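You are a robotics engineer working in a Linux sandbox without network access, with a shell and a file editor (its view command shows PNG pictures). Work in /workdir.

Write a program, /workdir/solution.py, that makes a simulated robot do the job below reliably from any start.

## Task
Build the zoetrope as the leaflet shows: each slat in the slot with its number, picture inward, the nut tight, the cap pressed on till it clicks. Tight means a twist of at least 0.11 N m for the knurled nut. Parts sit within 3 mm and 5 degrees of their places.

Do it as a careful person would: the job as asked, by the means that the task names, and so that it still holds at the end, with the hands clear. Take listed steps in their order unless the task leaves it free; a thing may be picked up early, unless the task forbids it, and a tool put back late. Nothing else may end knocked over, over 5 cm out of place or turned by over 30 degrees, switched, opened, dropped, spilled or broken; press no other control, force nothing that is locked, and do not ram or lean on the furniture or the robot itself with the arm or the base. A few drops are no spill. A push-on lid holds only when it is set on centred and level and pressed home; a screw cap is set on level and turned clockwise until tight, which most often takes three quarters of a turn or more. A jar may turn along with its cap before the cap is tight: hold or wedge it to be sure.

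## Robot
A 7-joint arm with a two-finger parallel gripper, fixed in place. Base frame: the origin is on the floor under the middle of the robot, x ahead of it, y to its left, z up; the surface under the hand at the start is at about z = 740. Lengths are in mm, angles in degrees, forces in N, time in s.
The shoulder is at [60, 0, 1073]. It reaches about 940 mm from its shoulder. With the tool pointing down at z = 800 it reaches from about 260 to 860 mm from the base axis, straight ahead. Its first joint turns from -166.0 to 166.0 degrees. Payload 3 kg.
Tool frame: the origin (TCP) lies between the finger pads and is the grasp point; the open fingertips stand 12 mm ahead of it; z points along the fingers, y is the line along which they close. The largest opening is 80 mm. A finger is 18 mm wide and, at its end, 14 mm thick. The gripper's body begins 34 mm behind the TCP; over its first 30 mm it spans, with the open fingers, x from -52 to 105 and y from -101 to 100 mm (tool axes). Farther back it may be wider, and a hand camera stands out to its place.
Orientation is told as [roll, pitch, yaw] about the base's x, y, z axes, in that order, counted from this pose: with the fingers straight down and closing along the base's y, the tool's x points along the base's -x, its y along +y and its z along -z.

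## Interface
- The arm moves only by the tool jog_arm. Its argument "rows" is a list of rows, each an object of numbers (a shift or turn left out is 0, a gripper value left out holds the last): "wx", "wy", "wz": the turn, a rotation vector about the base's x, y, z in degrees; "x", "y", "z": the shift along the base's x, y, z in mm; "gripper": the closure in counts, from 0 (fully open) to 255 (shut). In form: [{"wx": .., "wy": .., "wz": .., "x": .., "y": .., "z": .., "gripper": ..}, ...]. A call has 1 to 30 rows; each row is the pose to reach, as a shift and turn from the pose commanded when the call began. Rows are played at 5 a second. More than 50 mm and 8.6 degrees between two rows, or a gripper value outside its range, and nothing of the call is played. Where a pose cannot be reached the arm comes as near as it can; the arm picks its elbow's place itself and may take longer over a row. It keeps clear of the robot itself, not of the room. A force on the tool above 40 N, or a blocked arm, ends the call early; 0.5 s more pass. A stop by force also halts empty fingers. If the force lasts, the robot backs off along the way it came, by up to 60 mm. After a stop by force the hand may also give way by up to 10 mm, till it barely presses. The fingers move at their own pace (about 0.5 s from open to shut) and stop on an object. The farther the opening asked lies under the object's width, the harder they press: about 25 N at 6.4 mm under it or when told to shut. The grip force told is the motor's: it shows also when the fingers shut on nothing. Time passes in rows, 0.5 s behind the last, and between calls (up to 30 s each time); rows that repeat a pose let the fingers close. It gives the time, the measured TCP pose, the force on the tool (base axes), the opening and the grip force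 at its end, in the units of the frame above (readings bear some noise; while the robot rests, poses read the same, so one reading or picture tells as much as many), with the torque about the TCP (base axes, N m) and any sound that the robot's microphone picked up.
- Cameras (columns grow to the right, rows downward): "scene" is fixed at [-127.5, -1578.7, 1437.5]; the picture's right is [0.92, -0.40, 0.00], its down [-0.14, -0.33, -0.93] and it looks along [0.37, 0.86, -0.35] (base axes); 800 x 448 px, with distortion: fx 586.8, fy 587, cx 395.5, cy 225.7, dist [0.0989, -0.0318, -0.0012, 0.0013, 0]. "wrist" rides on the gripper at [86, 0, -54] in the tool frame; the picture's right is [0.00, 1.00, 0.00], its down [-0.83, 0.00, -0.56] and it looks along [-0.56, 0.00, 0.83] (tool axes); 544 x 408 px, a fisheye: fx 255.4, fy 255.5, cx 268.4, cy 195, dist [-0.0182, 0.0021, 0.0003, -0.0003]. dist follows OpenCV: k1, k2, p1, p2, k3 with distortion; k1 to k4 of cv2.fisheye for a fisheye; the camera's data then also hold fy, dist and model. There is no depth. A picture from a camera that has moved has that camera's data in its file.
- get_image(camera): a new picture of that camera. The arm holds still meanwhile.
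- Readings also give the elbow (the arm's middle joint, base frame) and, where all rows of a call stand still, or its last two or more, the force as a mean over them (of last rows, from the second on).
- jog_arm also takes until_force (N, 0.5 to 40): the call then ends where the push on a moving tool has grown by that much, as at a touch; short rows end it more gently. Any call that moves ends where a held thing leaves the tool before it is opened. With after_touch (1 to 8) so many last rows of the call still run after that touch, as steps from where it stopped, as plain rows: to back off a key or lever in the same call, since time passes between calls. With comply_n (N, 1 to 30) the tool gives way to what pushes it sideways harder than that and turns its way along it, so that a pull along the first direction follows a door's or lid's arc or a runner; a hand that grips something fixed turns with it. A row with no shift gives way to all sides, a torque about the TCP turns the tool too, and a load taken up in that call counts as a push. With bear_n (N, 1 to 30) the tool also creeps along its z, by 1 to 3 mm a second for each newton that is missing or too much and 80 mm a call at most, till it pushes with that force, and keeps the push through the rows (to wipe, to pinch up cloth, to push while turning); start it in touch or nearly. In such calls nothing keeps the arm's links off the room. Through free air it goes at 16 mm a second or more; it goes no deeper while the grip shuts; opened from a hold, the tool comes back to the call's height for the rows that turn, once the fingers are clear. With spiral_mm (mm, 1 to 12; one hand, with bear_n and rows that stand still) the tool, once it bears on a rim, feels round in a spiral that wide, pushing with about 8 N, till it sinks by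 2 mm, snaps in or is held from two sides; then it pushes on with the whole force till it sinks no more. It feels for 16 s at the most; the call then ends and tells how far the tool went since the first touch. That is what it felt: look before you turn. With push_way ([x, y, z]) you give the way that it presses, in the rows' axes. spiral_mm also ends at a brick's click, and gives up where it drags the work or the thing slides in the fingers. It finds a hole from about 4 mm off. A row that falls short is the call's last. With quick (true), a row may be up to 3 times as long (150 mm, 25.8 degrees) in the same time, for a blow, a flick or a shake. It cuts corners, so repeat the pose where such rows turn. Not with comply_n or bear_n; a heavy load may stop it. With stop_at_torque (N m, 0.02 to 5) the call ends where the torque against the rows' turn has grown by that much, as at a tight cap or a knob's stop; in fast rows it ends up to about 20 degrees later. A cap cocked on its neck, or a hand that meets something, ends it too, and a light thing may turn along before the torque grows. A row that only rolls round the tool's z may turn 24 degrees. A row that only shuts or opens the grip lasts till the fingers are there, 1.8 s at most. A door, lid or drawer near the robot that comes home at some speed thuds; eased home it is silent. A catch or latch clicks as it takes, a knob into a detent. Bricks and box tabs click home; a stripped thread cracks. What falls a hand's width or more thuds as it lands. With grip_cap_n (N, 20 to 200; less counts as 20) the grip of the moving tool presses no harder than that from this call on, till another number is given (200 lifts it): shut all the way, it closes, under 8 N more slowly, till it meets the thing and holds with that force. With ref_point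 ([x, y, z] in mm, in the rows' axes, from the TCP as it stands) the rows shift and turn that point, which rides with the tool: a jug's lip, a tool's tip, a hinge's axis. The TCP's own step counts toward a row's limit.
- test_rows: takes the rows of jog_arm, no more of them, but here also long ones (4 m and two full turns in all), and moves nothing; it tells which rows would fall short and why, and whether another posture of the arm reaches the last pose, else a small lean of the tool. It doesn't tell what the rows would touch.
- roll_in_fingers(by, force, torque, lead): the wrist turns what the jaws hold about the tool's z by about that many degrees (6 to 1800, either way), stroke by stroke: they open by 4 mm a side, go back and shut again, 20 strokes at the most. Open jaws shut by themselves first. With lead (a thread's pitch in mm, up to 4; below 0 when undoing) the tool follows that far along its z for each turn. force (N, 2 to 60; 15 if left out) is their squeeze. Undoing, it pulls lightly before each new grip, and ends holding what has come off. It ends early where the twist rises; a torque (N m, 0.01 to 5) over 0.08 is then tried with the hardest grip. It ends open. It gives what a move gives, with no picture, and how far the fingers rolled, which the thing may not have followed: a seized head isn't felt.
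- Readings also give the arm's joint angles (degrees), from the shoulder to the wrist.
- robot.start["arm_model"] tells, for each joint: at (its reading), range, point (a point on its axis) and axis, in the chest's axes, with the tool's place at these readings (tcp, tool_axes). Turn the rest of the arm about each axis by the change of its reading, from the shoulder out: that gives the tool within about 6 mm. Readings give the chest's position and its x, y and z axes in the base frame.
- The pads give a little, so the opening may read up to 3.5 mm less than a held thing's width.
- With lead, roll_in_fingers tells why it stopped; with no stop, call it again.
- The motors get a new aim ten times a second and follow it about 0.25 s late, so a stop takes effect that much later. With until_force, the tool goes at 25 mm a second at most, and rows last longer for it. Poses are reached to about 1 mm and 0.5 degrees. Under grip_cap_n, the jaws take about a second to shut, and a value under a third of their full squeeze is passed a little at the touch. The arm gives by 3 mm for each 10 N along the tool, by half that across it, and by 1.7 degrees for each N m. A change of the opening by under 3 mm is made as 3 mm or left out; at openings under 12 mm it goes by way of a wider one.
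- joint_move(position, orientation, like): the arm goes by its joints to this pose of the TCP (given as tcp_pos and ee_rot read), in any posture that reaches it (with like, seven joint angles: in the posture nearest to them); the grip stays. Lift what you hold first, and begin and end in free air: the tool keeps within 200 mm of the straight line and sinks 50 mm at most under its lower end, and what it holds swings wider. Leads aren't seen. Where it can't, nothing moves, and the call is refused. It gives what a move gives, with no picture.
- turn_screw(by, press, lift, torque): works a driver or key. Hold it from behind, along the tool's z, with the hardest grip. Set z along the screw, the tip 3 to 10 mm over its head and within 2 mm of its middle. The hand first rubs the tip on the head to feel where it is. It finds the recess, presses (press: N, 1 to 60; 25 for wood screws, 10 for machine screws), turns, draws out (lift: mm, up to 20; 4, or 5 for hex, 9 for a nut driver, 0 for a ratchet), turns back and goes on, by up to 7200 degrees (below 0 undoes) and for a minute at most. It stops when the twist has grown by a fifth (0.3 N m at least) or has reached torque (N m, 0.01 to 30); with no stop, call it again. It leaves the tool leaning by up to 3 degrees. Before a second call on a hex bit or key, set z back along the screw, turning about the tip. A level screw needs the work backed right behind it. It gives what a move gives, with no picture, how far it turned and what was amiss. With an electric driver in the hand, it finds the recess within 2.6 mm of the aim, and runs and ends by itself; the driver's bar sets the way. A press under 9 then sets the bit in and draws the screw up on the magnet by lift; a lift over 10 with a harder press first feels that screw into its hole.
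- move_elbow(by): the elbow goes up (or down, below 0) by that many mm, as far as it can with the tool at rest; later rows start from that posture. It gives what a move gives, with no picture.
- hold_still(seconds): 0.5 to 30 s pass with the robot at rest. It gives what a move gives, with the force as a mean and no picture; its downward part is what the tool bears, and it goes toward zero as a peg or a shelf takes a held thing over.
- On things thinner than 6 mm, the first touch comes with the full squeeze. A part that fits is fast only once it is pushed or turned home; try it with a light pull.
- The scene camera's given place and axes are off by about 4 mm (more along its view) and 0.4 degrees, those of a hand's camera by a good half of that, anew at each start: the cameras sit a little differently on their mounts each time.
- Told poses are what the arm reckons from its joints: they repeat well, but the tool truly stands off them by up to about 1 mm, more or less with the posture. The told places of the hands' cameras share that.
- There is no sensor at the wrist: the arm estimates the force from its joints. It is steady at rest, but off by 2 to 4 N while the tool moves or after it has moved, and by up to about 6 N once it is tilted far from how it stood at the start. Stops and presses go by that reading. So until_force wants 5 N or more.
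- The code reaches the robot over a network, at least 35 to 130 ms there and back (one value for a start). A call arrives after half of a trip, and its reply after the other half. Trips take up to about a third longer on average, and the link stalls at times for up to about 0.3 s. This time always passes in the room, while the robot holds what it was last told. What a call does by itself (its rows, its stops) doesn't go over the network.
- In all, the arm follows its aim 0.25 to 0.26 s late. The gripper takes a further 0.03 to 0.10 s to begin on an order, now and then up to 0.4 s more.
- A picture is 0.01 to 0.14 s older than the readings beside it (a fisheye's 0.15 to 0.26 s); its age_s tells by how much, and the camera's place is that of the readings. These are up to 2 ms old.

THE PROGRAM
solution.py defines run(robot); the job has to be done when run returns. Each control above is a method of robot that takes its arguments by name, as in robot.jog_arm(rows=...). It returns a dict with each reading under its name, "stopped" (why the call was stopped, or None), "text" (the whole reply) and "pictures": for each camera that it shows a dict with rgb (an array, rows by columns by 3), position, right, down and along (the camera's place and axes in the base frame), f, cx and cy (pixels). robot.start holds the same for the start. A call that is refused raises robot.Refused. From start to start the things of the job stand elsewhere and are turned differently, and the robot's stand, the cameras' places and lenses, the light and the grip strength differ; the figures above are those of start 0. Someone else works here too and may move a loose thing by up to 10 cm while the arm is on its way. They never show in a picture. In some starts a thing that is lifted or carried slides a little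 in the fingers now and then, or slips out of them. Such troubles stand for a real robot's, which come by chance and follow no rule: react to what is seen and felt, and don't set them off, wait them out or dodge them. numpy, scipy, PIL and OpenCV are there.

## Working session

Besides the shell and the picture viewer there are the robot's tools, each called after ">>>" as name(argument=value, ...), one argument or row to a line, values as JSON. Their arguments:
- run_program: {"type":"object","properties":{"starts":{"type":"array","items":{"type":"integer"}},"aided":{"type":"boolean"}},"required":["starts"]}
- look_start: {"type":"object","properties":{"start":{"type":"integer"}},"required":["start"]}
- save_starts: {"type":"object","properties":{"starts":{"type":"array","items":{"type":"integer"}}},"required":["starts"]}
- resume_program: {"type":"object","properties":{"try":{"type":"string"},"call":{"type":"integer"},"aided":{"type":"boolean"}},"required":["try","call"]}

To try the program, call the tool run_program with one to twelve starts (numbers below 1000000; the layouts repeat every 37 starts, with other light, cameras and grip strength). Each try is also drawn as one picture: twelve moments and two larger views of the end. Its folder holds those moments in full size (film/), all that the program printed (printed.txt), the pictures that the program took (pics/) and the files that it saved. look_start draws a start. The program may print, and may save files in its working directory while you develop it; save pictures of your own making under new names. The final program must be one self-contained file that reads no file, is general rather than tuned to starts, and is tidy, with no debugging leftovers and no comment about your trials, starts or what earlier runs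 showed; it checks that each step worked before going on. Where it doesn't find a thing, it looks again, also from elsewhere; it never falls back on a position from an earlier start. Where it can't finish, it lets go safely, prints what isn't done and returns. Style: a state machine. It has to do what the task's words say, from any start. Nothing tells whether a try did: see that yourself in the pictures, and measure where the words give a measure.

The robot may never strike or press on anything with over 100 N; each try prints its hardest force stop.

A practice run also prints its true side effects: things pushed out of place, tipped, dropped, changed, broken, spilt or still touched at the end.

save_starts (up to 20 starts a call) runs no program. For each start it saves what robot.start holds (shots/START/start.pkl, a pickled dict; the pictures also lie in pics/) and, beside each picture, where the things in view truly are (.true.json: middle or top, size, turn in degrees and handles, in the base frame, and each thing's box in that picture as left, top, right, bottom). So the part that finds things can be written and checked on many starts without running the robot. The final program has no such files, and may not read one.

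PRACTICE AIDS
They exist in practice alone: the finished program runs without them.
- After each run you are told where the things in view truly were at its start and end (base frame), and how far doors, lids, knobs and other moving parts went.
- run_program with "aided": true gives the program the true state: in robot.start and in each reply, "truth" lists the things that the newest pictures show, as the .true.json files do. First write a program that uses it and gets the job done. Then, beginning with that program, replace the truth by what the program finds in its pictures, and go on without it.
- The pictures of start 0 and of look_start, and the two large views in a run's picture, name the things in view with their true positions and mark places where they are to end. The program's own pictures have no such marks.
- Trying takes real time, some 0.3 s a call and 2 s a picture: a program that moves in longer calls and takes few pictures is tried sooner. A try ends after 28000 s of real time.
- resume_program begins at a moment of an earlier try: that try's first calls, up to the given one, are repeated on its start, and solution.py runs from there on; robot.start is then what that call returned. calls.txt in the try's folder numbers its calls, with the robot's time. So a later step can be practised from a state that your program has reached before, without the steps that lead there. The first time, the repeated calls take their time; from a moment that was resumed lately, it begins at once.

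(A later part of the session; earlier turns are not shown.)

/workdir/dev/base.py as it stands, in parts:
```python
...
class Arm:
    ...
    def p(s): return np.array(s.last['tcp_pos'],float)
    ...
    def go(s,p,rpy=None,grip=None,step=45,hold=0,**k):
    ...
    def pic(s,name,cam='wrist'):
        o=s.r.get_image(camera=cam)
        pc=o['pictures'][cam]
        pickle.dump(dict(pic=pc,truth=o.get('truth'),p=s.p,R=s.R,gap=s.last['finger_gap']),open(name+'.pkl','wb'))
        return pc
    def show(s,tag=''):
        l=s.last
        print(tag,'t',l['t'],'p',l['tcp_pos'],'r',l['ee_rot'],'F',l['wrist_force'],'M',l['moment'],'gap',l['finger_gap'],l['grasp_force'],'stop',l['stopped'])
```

>>> run_program(
  starts=[0],
  aided=true,
)

```text
start 0: the program ran to its end; ended at 13 s after 14 calls; force stops 0; side effects: none; picture: runs/004_start0/film.png
truly, at the start (base frame, mm): iron foot middle [463.0, 12.0, 809.0], turned 15.0 degrees; wooden column middle [498.0, 369.0, 758.0], turned -89.0 degrees; thrust bearing middle [677.0, 202.0, 745.0], turned 76.0 degrees; slotted drum disk middle [396.0, 229.0, 757.0], turned -88.0 degrees; nylon collar middle [635.0, -464.0, 744.0], turned -85.0 degrees; picture slat middle [554.0, -214.0, 794.0], turned -84.0 degrees; picture slat middle [565.0, 363.0, 794.0], turned -90.0 degrees; picture slat middle [564.0, -317.0, 794.0], turned -84.0 degrees; picture slat middle [565.0, 259.0, 794.0], turned -90.0 degrees; picture slat middle [565.0, 155.0, 794.0], turned -90.0 degrees; picture slat middle [575.0, -421.0, 794.0], turned -84.0 degrees; picture slat middle [565.0, 415.0, 794.0], turned -90.0 degrees; picture slat middle [559.0, -266.0, 794.0], turned -84.0 degrees; picture slat middle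 [565.0, 207.0, 794.0], turned -90.0 degrees; picture slat middle [570.0, -369.0, 794.0], turned -84.0 degrees; picture slat middle [565.0, 311.0, 794.0], turned -90.0 degrees
truly, at the end (base frame, mm): iron foot middle [463.0, 12.0, 809.0], turned 15.0 degrees; wooden column middle [498.0, 369.0, 758.0], turned -89.0 degrees; thrust bearing middle [677.0, 202.0, 745.0], turned 76.0 degrees; slotted drum disk middle [396.0, 229.0, 757.0], turned -88.0 degrees; nylon collar middle [635.0, -464.0, 744.0], turned -85.0 degrees; picture slat middle [554.0, -214.0, 794.0], turned -84.0 degrees; picture slat middle [565.0, 363.0, 794.0], turned -90.0 degrees; picture slat middle [564.0, -317.0, 794.0], turned -84.0 degrees; picture slat middle [565.0, 259.0, 794.0], turned -90.0 degrees; picture slat middle [565.0, 155.0, 794.0], turned -90.0 degrees; picture slat middle [575.0, -421.0, 794.0], turned -84.0 degrees; picture slat middle [565.0, 415.0, 794.0], turned -90.0 degrees; picture slat middle [559.0, -266.0, 794.0], turned -84.0 degrees; picture slat middle [565.0, 207.0, 794.0], turned -90.0 degrees; picture slat middle [570.0, -369.0, 794.0], turned -84.0 degrees; picture slat middle [565.0, 311.0, 794.0], turned -90.0 degrees
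/workdir/runs/004_start0 dict_keys(['stopped', 'text', 't', 'tcp_pos', 'ee_rot', 'wrist_force', 'moment', 'finger_gap', 'grasp_force', 'joint angles', 'elbow', 'chest position', 'chest axes', 'truth', 'pictures', 'arm_model'])
t: 3.0
tcp_pos: [519.9, -59.8, 1049.8]
ee_rot: [0.0, 0.0, 0.0]
wrist_force: [-2.0, 1.1, -0.7]
moment: [-0.26, -0.27, 0.03]
finger_gap: 80.1
grasp_force: 0.0
joint angles: [16.2, -14.0, -22.7, 136.3, -6.4, 56.8, -2.4]
elbow: [65.9, -30.9, 1398.2]
joints allow a turn about the tool's z of: [120.0, -240.0]
chest position: [-0.2, -0.1, 1073.0]
chest axes: [[1.0, 0.0, 0.0], [0.0, 1.0, 0.0], [0.0, 0.0, 1.0]] dict_keys(['stopped', 'text', 't', 'tcp_pos', 'ee_rot', 'wrist_force', 'moment', 'finger_gap', 'grasp_force', 'joint angles', 'elbow', "joints allow a turn about the tool's z of", 'chest position', 'chest axes', 'truth', 'pictures']) dict_keys([])
 t 4.3 p [639.9, -59.9, 1001.2] r [-0.2, -19.8, 0.1] F [-0.9, 0.8, -1.6] M [-0.18, 0.0, -0.03] gap 80.1 0.1 stop None
taken dict_keys(['stopped', 'text', 'taken', 'truth', 'pictures'])
 t 5.9 p [720.1, 21.0, 958.3] r [0.0, -25.3, 0.2] F [-1.2, 0.7, -0.4] M [-0.15, -0.25, 0.06] gap 80.1 0.1 stop None
 t 7.2 p [730.2, -110.1, 961.0] r [0.2, -24.9, 0.1] F [-0.2, 1.3, -0.7] M [-0.26, -0.04, 0.01] gap 80.1 0.0 stop None
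 t 8.3 p [679.4, -110.3, 899.8] r [0.3, -25.0, -0.5] F [-0.8, 0.3, 0.7] M [-0.17, -0.01, 0.02] gap 80.1 0.2 stop None
 t 10.4 p [670.8, 18.3, 900.1] r [-0.3, -25.1, 0.1] F [-0.1, 1.2, -0.3] M [-0.28, 0.01, -0.08] gap 80.1 0.0 stop None
```

```bash
cd /workdir; ls -R runs/004_start0 | head -60; cat runs/004_start0/calls.txt; cat > dev/vu.py <<'E'
import pickle,cv2,numpy as np
def load(f): return pickle.load(open(f,'rb'))
def Kof(p): return np.array([[p['f'],0,p['cx']],[0,p['fy'],p['cy']],[0,0,1.]])
def proj(p,X):
    X=np.asarray(X,float); d=X-p['position']
    x=d@p['right'];y=d@p['down'];z=d@p['along']
    r=np.hypot(x,y)+1e-9; th=np.arctan2(r,z); k=p['dist']
    td=th*(1+k[0]*th**2+k[1]*th**4+k[2]*th**6+k[3]*th**8)
    return np.stack([p['cx']+p['f']*td*x/r,p['cy']+p['fy']*td*y/r],-1)
def ray(p,uv):
    uv=np.asarray(uv,float); x=(uv[...,0]-p['cx'])/p['f']; y=(uv[...,1]-p['cy'])/p['fy']
    td=np.hypot(x,y)+1e-12; th=td.copy(); k=p['dist']
    for _ in range(6): th=td/(1+k[0]*th**2+k[1]*th**4+k[2]*th**6+k[3]*th**8)
    s=np.sin(th)/td
    return (x*s)[...,None]*p['right']+(y*s)[...,None]*p['down']+np.cos(th)[...,None]*p['along']
def onz(p,uv,z):
    d=ray(p,uv); return p['position']+d*((z-p['position'][2])/d[...,2])[...,None]
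def plane(p,o,u,v,W,H,interp=cv2.INTER_CUBIC):
    j,i=np.meshgrid(np.arange(W),np.arange(H))
    X=np.asarray(o,float)+j[...,None]*np.asarray(u,float)+i[...,None]*np.asarray(v,float)
    m=proj(p,X).astype(np.float32)
    return cv2.remap(p['rgb'],m[...,0],m[...,1],interp)
def pin(p,f=700,W=1400,H=1000,flip=True):
    s=-1 if flip else 1
    o=p['position']+p['along']*f-s*p['right']*W/2-s*p['down']*H/2
    return plane(p,o,s*p['right'],s*p['down'],W,H)
def save(f,im,s=1):
    if s!=1: im=cv2.resize(im,None,fx=s,fy=s,interpolation=cv2.INTER_CUBIC)
    cv2.imwrite(f,im[:,:,::-1] if im.ndim==3 else im)
def mont(ims,cols):
    h=max(i.shape[0] for i in ims); w=max(i.shape[1] for i in ims)
    rows=(len(ims)+cols-1)//cols
    M=np.zeros((rows*h,cols*w,3),np.uint8)
    for i,im in enumerate(ims):
        if im.ndim==2: im=np.dstack([im]*3)
        M[i//cols*h:i//cols*h+im.shape[0],i%cols*w:i%cols*w+im.shape[1]]=im
    return M
E
cd dev; python3 -c "
from vu import *
for n in ['v1','l0','l1','l2','l3']:
    save('../tmp/'+n+'.png',pin(load('../runs/004_start0/'+n+'.pkl')['pic'],650,1500,1100))
"
```

```text
runs/004_start0:
calls.txt
film
film.png
l0.pkl
l1.pkl
l2.pkl
l3.pkl
pics
printed.txt
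solution.py
v0.pkl
v1.pkl

runs/004_start0/film:
00_0s.png
01_0s.png
02_6s.png
03_6s.png
04_6s.png
05_6s.png
06_13s.png
07_13s.png
08_13s.png
09_13s.png
10_13s.png
11_13s.png

runs/004_start0/pics:
000_scene.json
000_scene.png
000_wrist.json
000_wrist.png
002_wrist.json
002_wrist.png
004_wrist.json
004_wrist.png
005_wrist.json
005_wrist.png
008_wrist.json
008_wrist.png
010_wrist.json
010_wrist.png
012_wrist.json
012_wrist.png
014_wrist.json
014_wrist.png
1 3.0 s jog_arm
2 3.1 s get_image
3 4.3 s jog_arm
4 4.4 s get_image
5 4.5 s get_image
6 5.9 s jog_arm
7 6.0 s get_image
8 7.2 s jog_arm
9 7.3 s get_image
10 8.3 s jog_arm
11 8.4 s get_image
12 10.4 s jog_arm
13 10.5 s get_image
14 12.7 s jog_arm
```

View /workdir/tmp/l0.png

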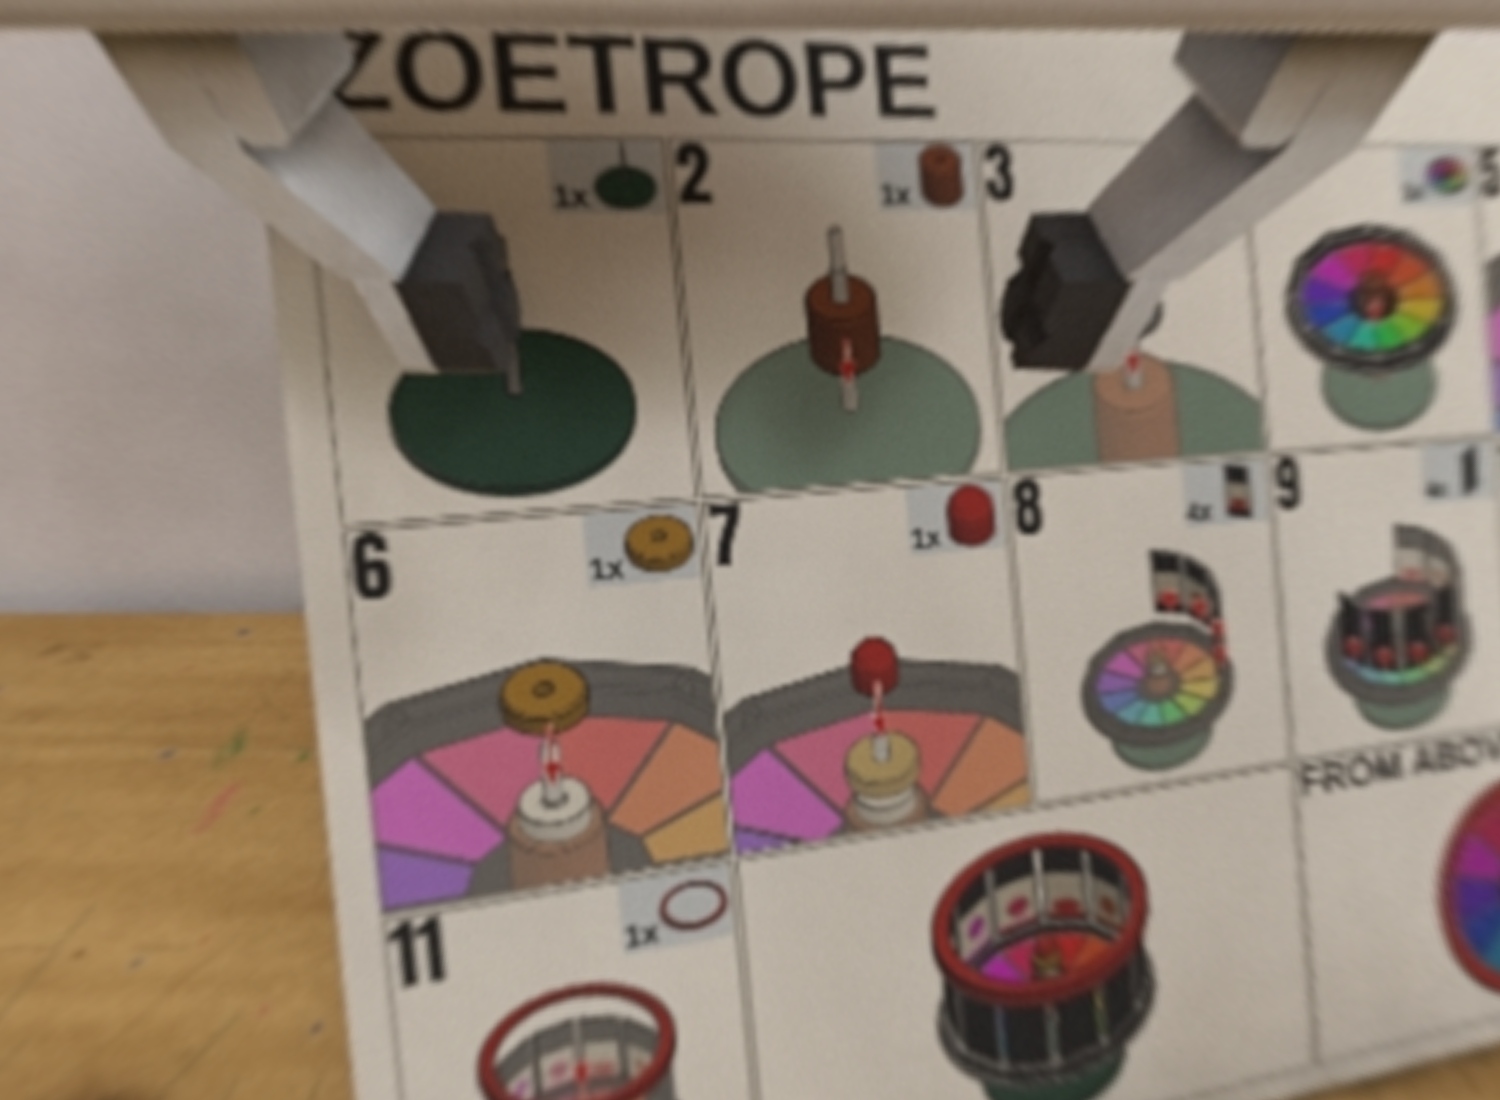

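View /workdir/tmp/l1.png

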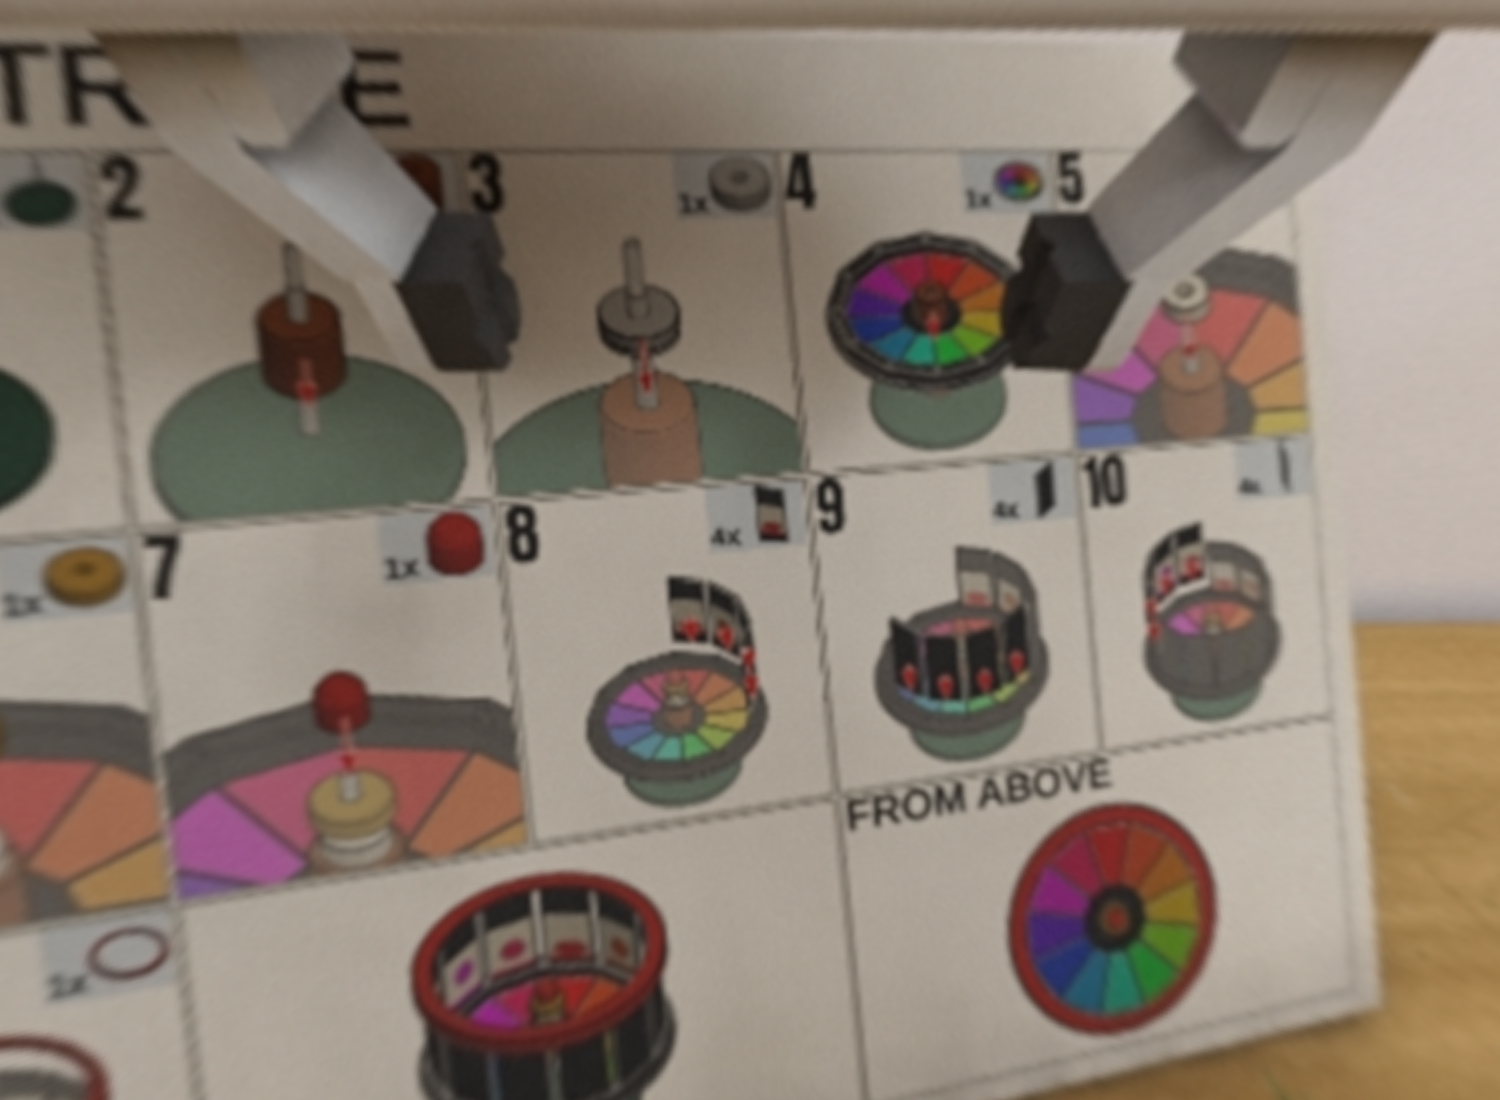

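View /workdir/runs/004_start0/film.png

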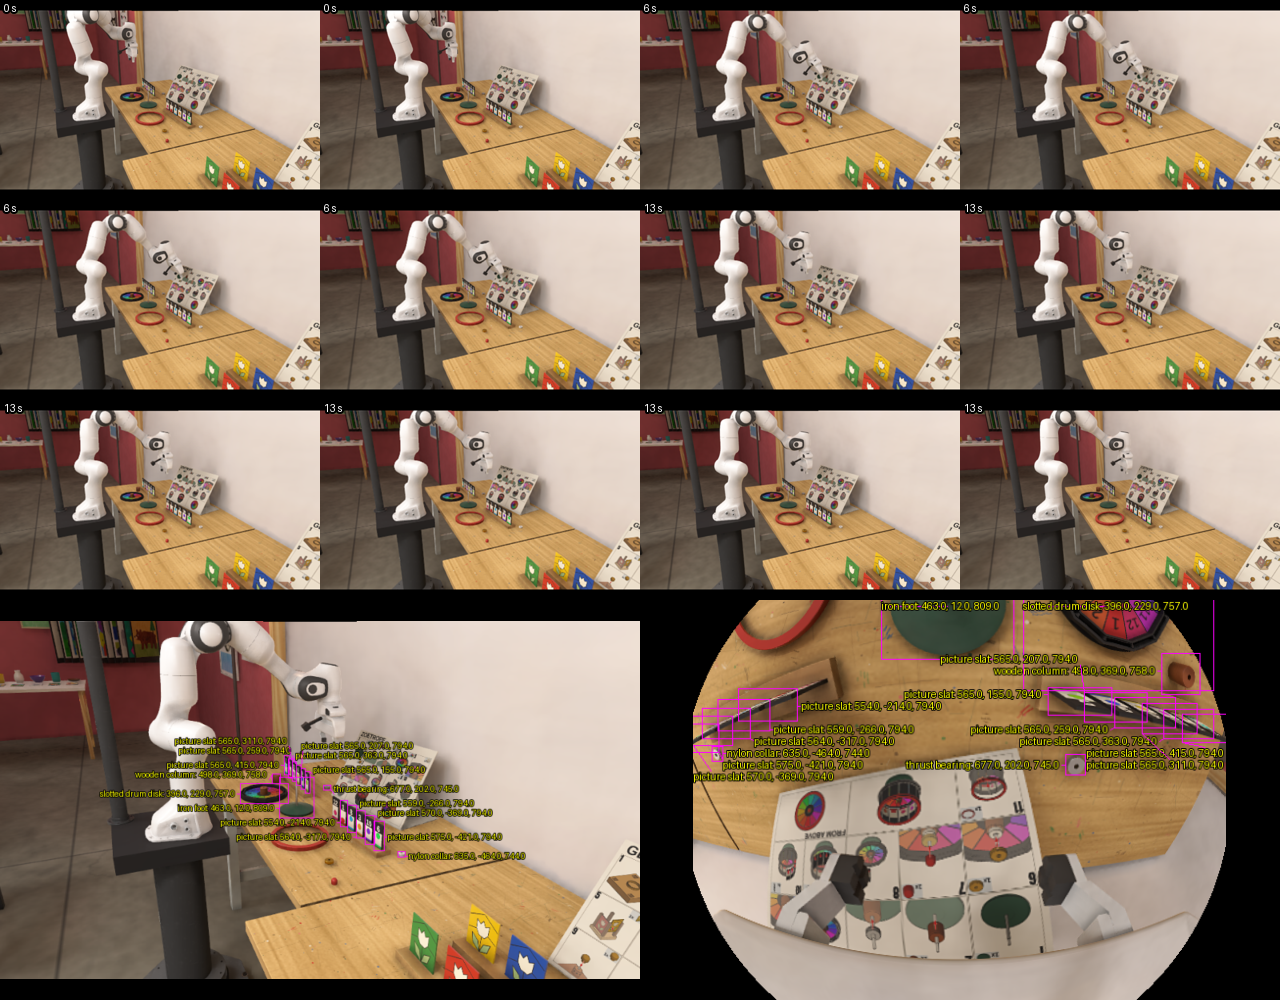

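```bash
cd /workdir/dev; python3 -c "
from vu import *
p=load('../runs/004_start0/v0.pkl')['pic']
im=plane(p,[900,600,742],[0,-1,0],[-1,0,0],1300,700)
save('../tmp/a.png',im)
s=load('../shots/0/start.pkl')['pictures']['scene']
for uv in [(411,300),(417,325),(375,270)]:
    n=cv2.undistortPoints(np.array([[uv]],float),Kof(s),s['dist'])[0,0]
    d=s['right']*n[0]+s['down']*n[1]+s['along']
    print(s['position']+d*(747-s['position'][2])/d[2])
"
```

```text
[ 423.46071247 -402.03420792  747.        ]
[ 385.43125741 -516.87471225  747.        ]
[ 405.55138259 -203.83642647  747.        ]
```

View /workdir/tmp/a.png

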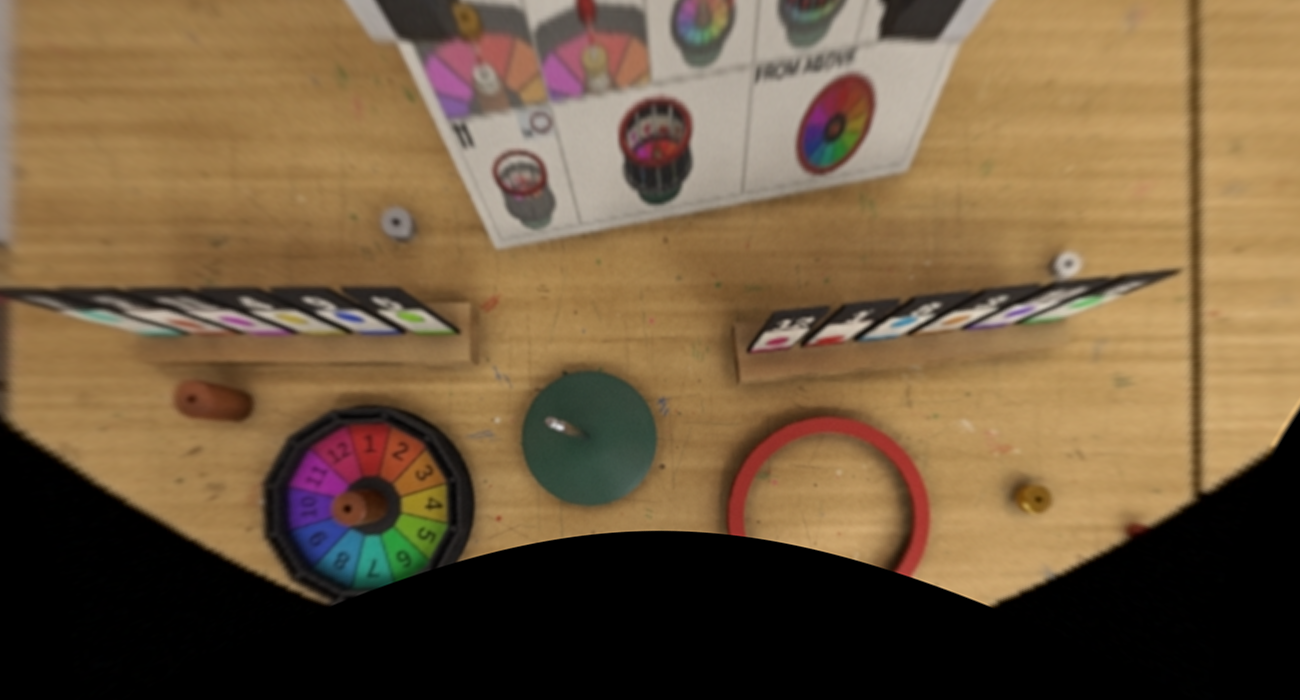

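```bash
cd /workdir; cat > dev/e2.py <<'E'
def run(robot):
    a=Arm(robot)
    def v(n,p,r=[0,0,0],**k):
        a.go(p,r,**k); a.show(n); a.pic(n)
    v('disk0',[420,229,860])
    v('disk1',[500,229,880],[0,25,0])
    v('disk2',[470,229,800])
    a.go([470,229,900])
    v('slat0',[540,259,900],[0,-15,0])
    v('slat1',[565,259,880])
    v('slat2',[565,259,880],[0,0,60])
    v('slat3',[565,259,880],[0,0,90])
    v('slat4',[565,140,880],[0,0,90])
    a.go([498,369,900],[0,0,0])
    v('col0',[498,369,810])
    a.go([498,369,920])
    a.go([677,202,920])
    v('bear0',[677,202,900])
    a.go([600,202,950])
    v('foot0',[463,12,950])
    v('foot1',[463,12,900])
    v('foot2',[520,12,900],[0,-20,0])
    a.go([463,12,950],[0,0,0])
    a.go([383,-228,950])
    v('hoop0',[420,-228,880])
    v('hoop1',[480,-228,790])
    a.go([420,-228,880])
    a.go([403,-433,880])
    v('nut0',[403,-433,800])
    v('nut1',[403,-433,770])
    a.go([370,-535,820])
    v('cap0',[370,-535,775])
    a.go([370,-535,920])
    a.go([635,-464,920])
    v('collar0',[635,-464,900])
    a.go([500,-200,1000])
    for g in [100,200,255]:
        v('g%d'%g,[500,-200,1000],grip=g,hold=4)
E
cat dev/base.py dev/e2.py > solution.py
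```

```text
(no output)
```

>>> run_program(
  starts=[0],
  aided=true,
)

```text
start 0: the program ran to its end; ended at 58 s after 57 calls; force stops 0; side effects: none; picture: runs/005_start0/film.png
truly, at the start (base frame, mm): iron foot middle [463.0, 12.0, 809.0], turned 15.0 degrees; wooden column middle [498.0, 369.0, 758.0], turned -89.0 degrees; thrust bearing middle [677.0, 202.0, 745.0], turned 76.0 degrees; slotted drum disk middle [396.0, 229.0, 757.0], turned -88.0 degrees; nylon collar middle [635.0, -464.0, 744.0], turned -85.0 degrees; picture slat middle [554.0, -214.0, 794.0], turned -84.0 degrees; picture slat middle [565.0, 363.0, 794.0], turned -90.0 degrees; picture slat middle [564.0, -317.0, 794.0], turned -84.0 degrees; picture slat middle [565.0, 259.0, 794.0], turned -90.0 degrees; picture slat middle [565.0, 155.0, 794.0], turned -90.0 degrees; picture slat middle [575.0, -421.0, 794.0], turned -84.0 degrees; picture slat middle [565.0, 415.0, 794.0], turned -90.0 degrees; picture slat middle [559.0, -266.0, 794.0], turned -84.0 degrees; picture slat middle [565.0, 207.0, 794.0], turned -90.0 degrees; picture slat middle [570.0, -369.0, 794.0], turned -84.0 degrees; picture slat middle [565.0, 311.0, 794.0], turned -90.0 degrees
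truly, at the end (base frame, mm): iron foot middle [463.0, 12.0, 809.0], turned 15.0 degrees; wooden column middle [498.0, 369.0, 758.0], turned -89.0 degrees; thrust bearing middle [677.0, 202.0, 745.0], turned 76.0 degrees; slotted drum disk middle [396.0, 229.0, 757.0], turned -88.0 degrees; nylon collar middle [635.0, -464.0, 744.0], turned -85.0 degrees; picture slat middle [554.0, -214.0, 794.0], turned -84.0 degrees; picture slat middle [565.0, 363.0, 794.0], turned -90.0 degrees; picture slat middle [564.0, -317.0, 794.0], turned -84.0 degrees; picture slat middle [565.0, 259.0, 794.0], turned -90.0 degrees; picture slat middle [565.0, 155.0, 794.0], turned -90.0 degrees; picture slat middle [575.0, -421.0, 794.0], turned -84.0 degrees; picture slat middle [565.0, 415.0, 794.0], turned -90.0 degrees; picture slat middle [559.0, -266.0, 794.0], turned -84.0 degrees; picture slat middle [565.0, 207.0, 794.0], turned -90.0 degrees; picture slat middle [570.0, -369.0, 794.0], turned -84.0 degrees; picture slat middle [565.0, 311.0, 794.0], turned -90.0 degrees
1.5, -0.5, 0.1] M [0.0, -0.11, 0.18] gap 80.1 0.1 stop None
disk2 t 4.7 p [470.6, 228.6, 799.9] r [0.0, 0.0, -0.3] F [-1.4, 0.9, 0.0] M [-0.19, -0.16, -0.02] gap 80.1 0.1 stop None
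slat0 t 7.2 p [540.5, 259.4, 899.6] r [-0.2, -14.7, 0.5] F [-1.2, 0.5, -1.1] M [-0.34, -0.29, 0.03] gap 80.1 0.0 stop None
slat1 t 8.3 p [563.7, 259.5, 879.9] r [-0.1, 0.0, -0.1] F [-1.5, 0.2, 0.1] M [-0.23, -0.2, 0.03] gap 80.1 0.0 stop None
slat2 t 10.7 p [565.5, 258.6, 880.0] r [0.1, -0.3, 60.0] F [-0.9, -0.2, -0.2] M [-0.22, 0.0, 0.0] gap 80.1 0.1 stop None
slat3 t 12.2 p [565.5, 258.5, 880.3] r [0.0, -0.2, 90.0] F [0.4, 1.2, -0.1] M [-0.04, 0.28, -0.01] gap 80.1 0.1 stop None
slat4 t 14.3 p [565.0, 140.9, 879.8] r [0.1, 0.3, 89.8] F [-1.2, 0.8, 0.5] M [0.03, -0.38, 0.11] gap 80.1 0.0 stop None
col0 t 19.4 p [497.7, 369.2, 810.3] r [0.2, 0.3, -0.1] F [-2.1, -0.3, 0.0] M [-0.15, -0.32, -0.08] gap 80.1 0.0 stop None
bear0 t 25.6 p [678.0, 201.1, 900.9] r [0.0, 0.0, -0.1] F [-1.2, 1.1, -0.3] M [-0.26, -0.22, 0.08] gap 80.1 0.0 stop None
foot0 t 28.7 p [462.9, 12.0, 949.2] r [0.1, -0.1, -0.1] F [-0.8, 1.4, -0.1] M [-0.26, -0.13, 0.14] gap 80.1 0.0 stop None
foot1 t 29.8 p [463.7, 11.9, 900.3] r [0.0, 0.2, -0.1] F [-0.2, -0.1, 1.1] M [-0.09, -0.16, 0.01] gap 80.1 0.0 stop None
foot2 t 31.1 p [519.8, 11.2, 900.4] r [-0.1, -19.8, 0.0] F [-1.6, 0.8, -0.4] M [-0.32, -0.12, -0.12] gap 80.1 0.1 stop None
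hoop0 t 36.0 p [420.0, -228.9, 879.6] r [0.2, 0.1, 0.1] F [-0.1, 0.7, -0.1] M [-0.25, -0.05, -0.04] gap 80.1 0.1 stop None
hoop1 t 37.4 p [480.0, -227.6, 790.1] r [-0.2, 0.2, 0.0] F [-1.4, -0.5, 0.5] M [0.13, -0.26, -0.1] gap 80.1 0.1 stop None
nut0 t 41.6 p [402.3, -431.8, 800.3] r [-0.2, 0.1, 0.0] F [-1.2, 0.2, -0.1] M [-0.26, -0.09, 0.11] gap 80.1 0.0 stop None
nut1 t 43.5 p [402.9, -434.1, 770.2] r [0.2, -0.1, 0.0] F [-2.0, 0.3, 0.1] M [-0.29, -0.12, -0.08] gap 80.1 0.0 stop None
cap0 t 45.8 p [369.8, -535.3, 773.8] r [-0.2, 0.1, -0.5] F [-0.9, 0.1, -0.6] M [-0.11, -0.08, 0.09] gap 80.1 0.0 stop None
collar0 t 50.2 p [635.5, -464.1, 900.8] r [0.0, -0.2, 0.4] F [-1.2, -0.5, 0.0] M [-0.1, -0.15, -0.03] gap 80.1 0.1 stop None
g100 t 54.0 p [500.6, -199.7, 1000.4] r [0.1, 0.1, -0.1] F [-1.3, 1.2, 0.0] M [-0.18, -0.2, 0.19] gap 48.9 0.1 stop None
g200 t 55.7 p [500.2, -200.6, 999.3] r [0.1, 0.0, -0.1] F [-0.3, 0.3, -0.8] M [-0.15, -0.11, 0.1] gap 16.9 0.3 stop None
g255 t 57.4 p [499.4, -199.2, 1000.1] r [0.1, 0.0, -0.1] F [-0.9, 0.8, -0.9] M [-0.18, -0.1, -0.03] gap 0.0 19.6 stop None
```

```bash
cd /workdir/dev; python3 -c "
from vu import *
L=lambda n: load('../runs/005_start0/'+n+'.pkl')['pic']['rgb']
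g=lambda im:(255*(im/255.)**0.7).astype(np.uint8)
save('../tmp/a.png',mont([g(L(n)) for n in ['disk0','disk1','disk2','hoop1']],2),1.8)
save('../tmp/b.png',mont([g(L(n)) for n in ['slat0','slat1','slat2','slat3','slat4','foot1']],3),1.3)
save('../tmp/c.png',mont([g(L(n)) for n in ['col0','nut1','cap0','foot2','g200','g255']],3),1.3)
"
```

```text
(no output)
```

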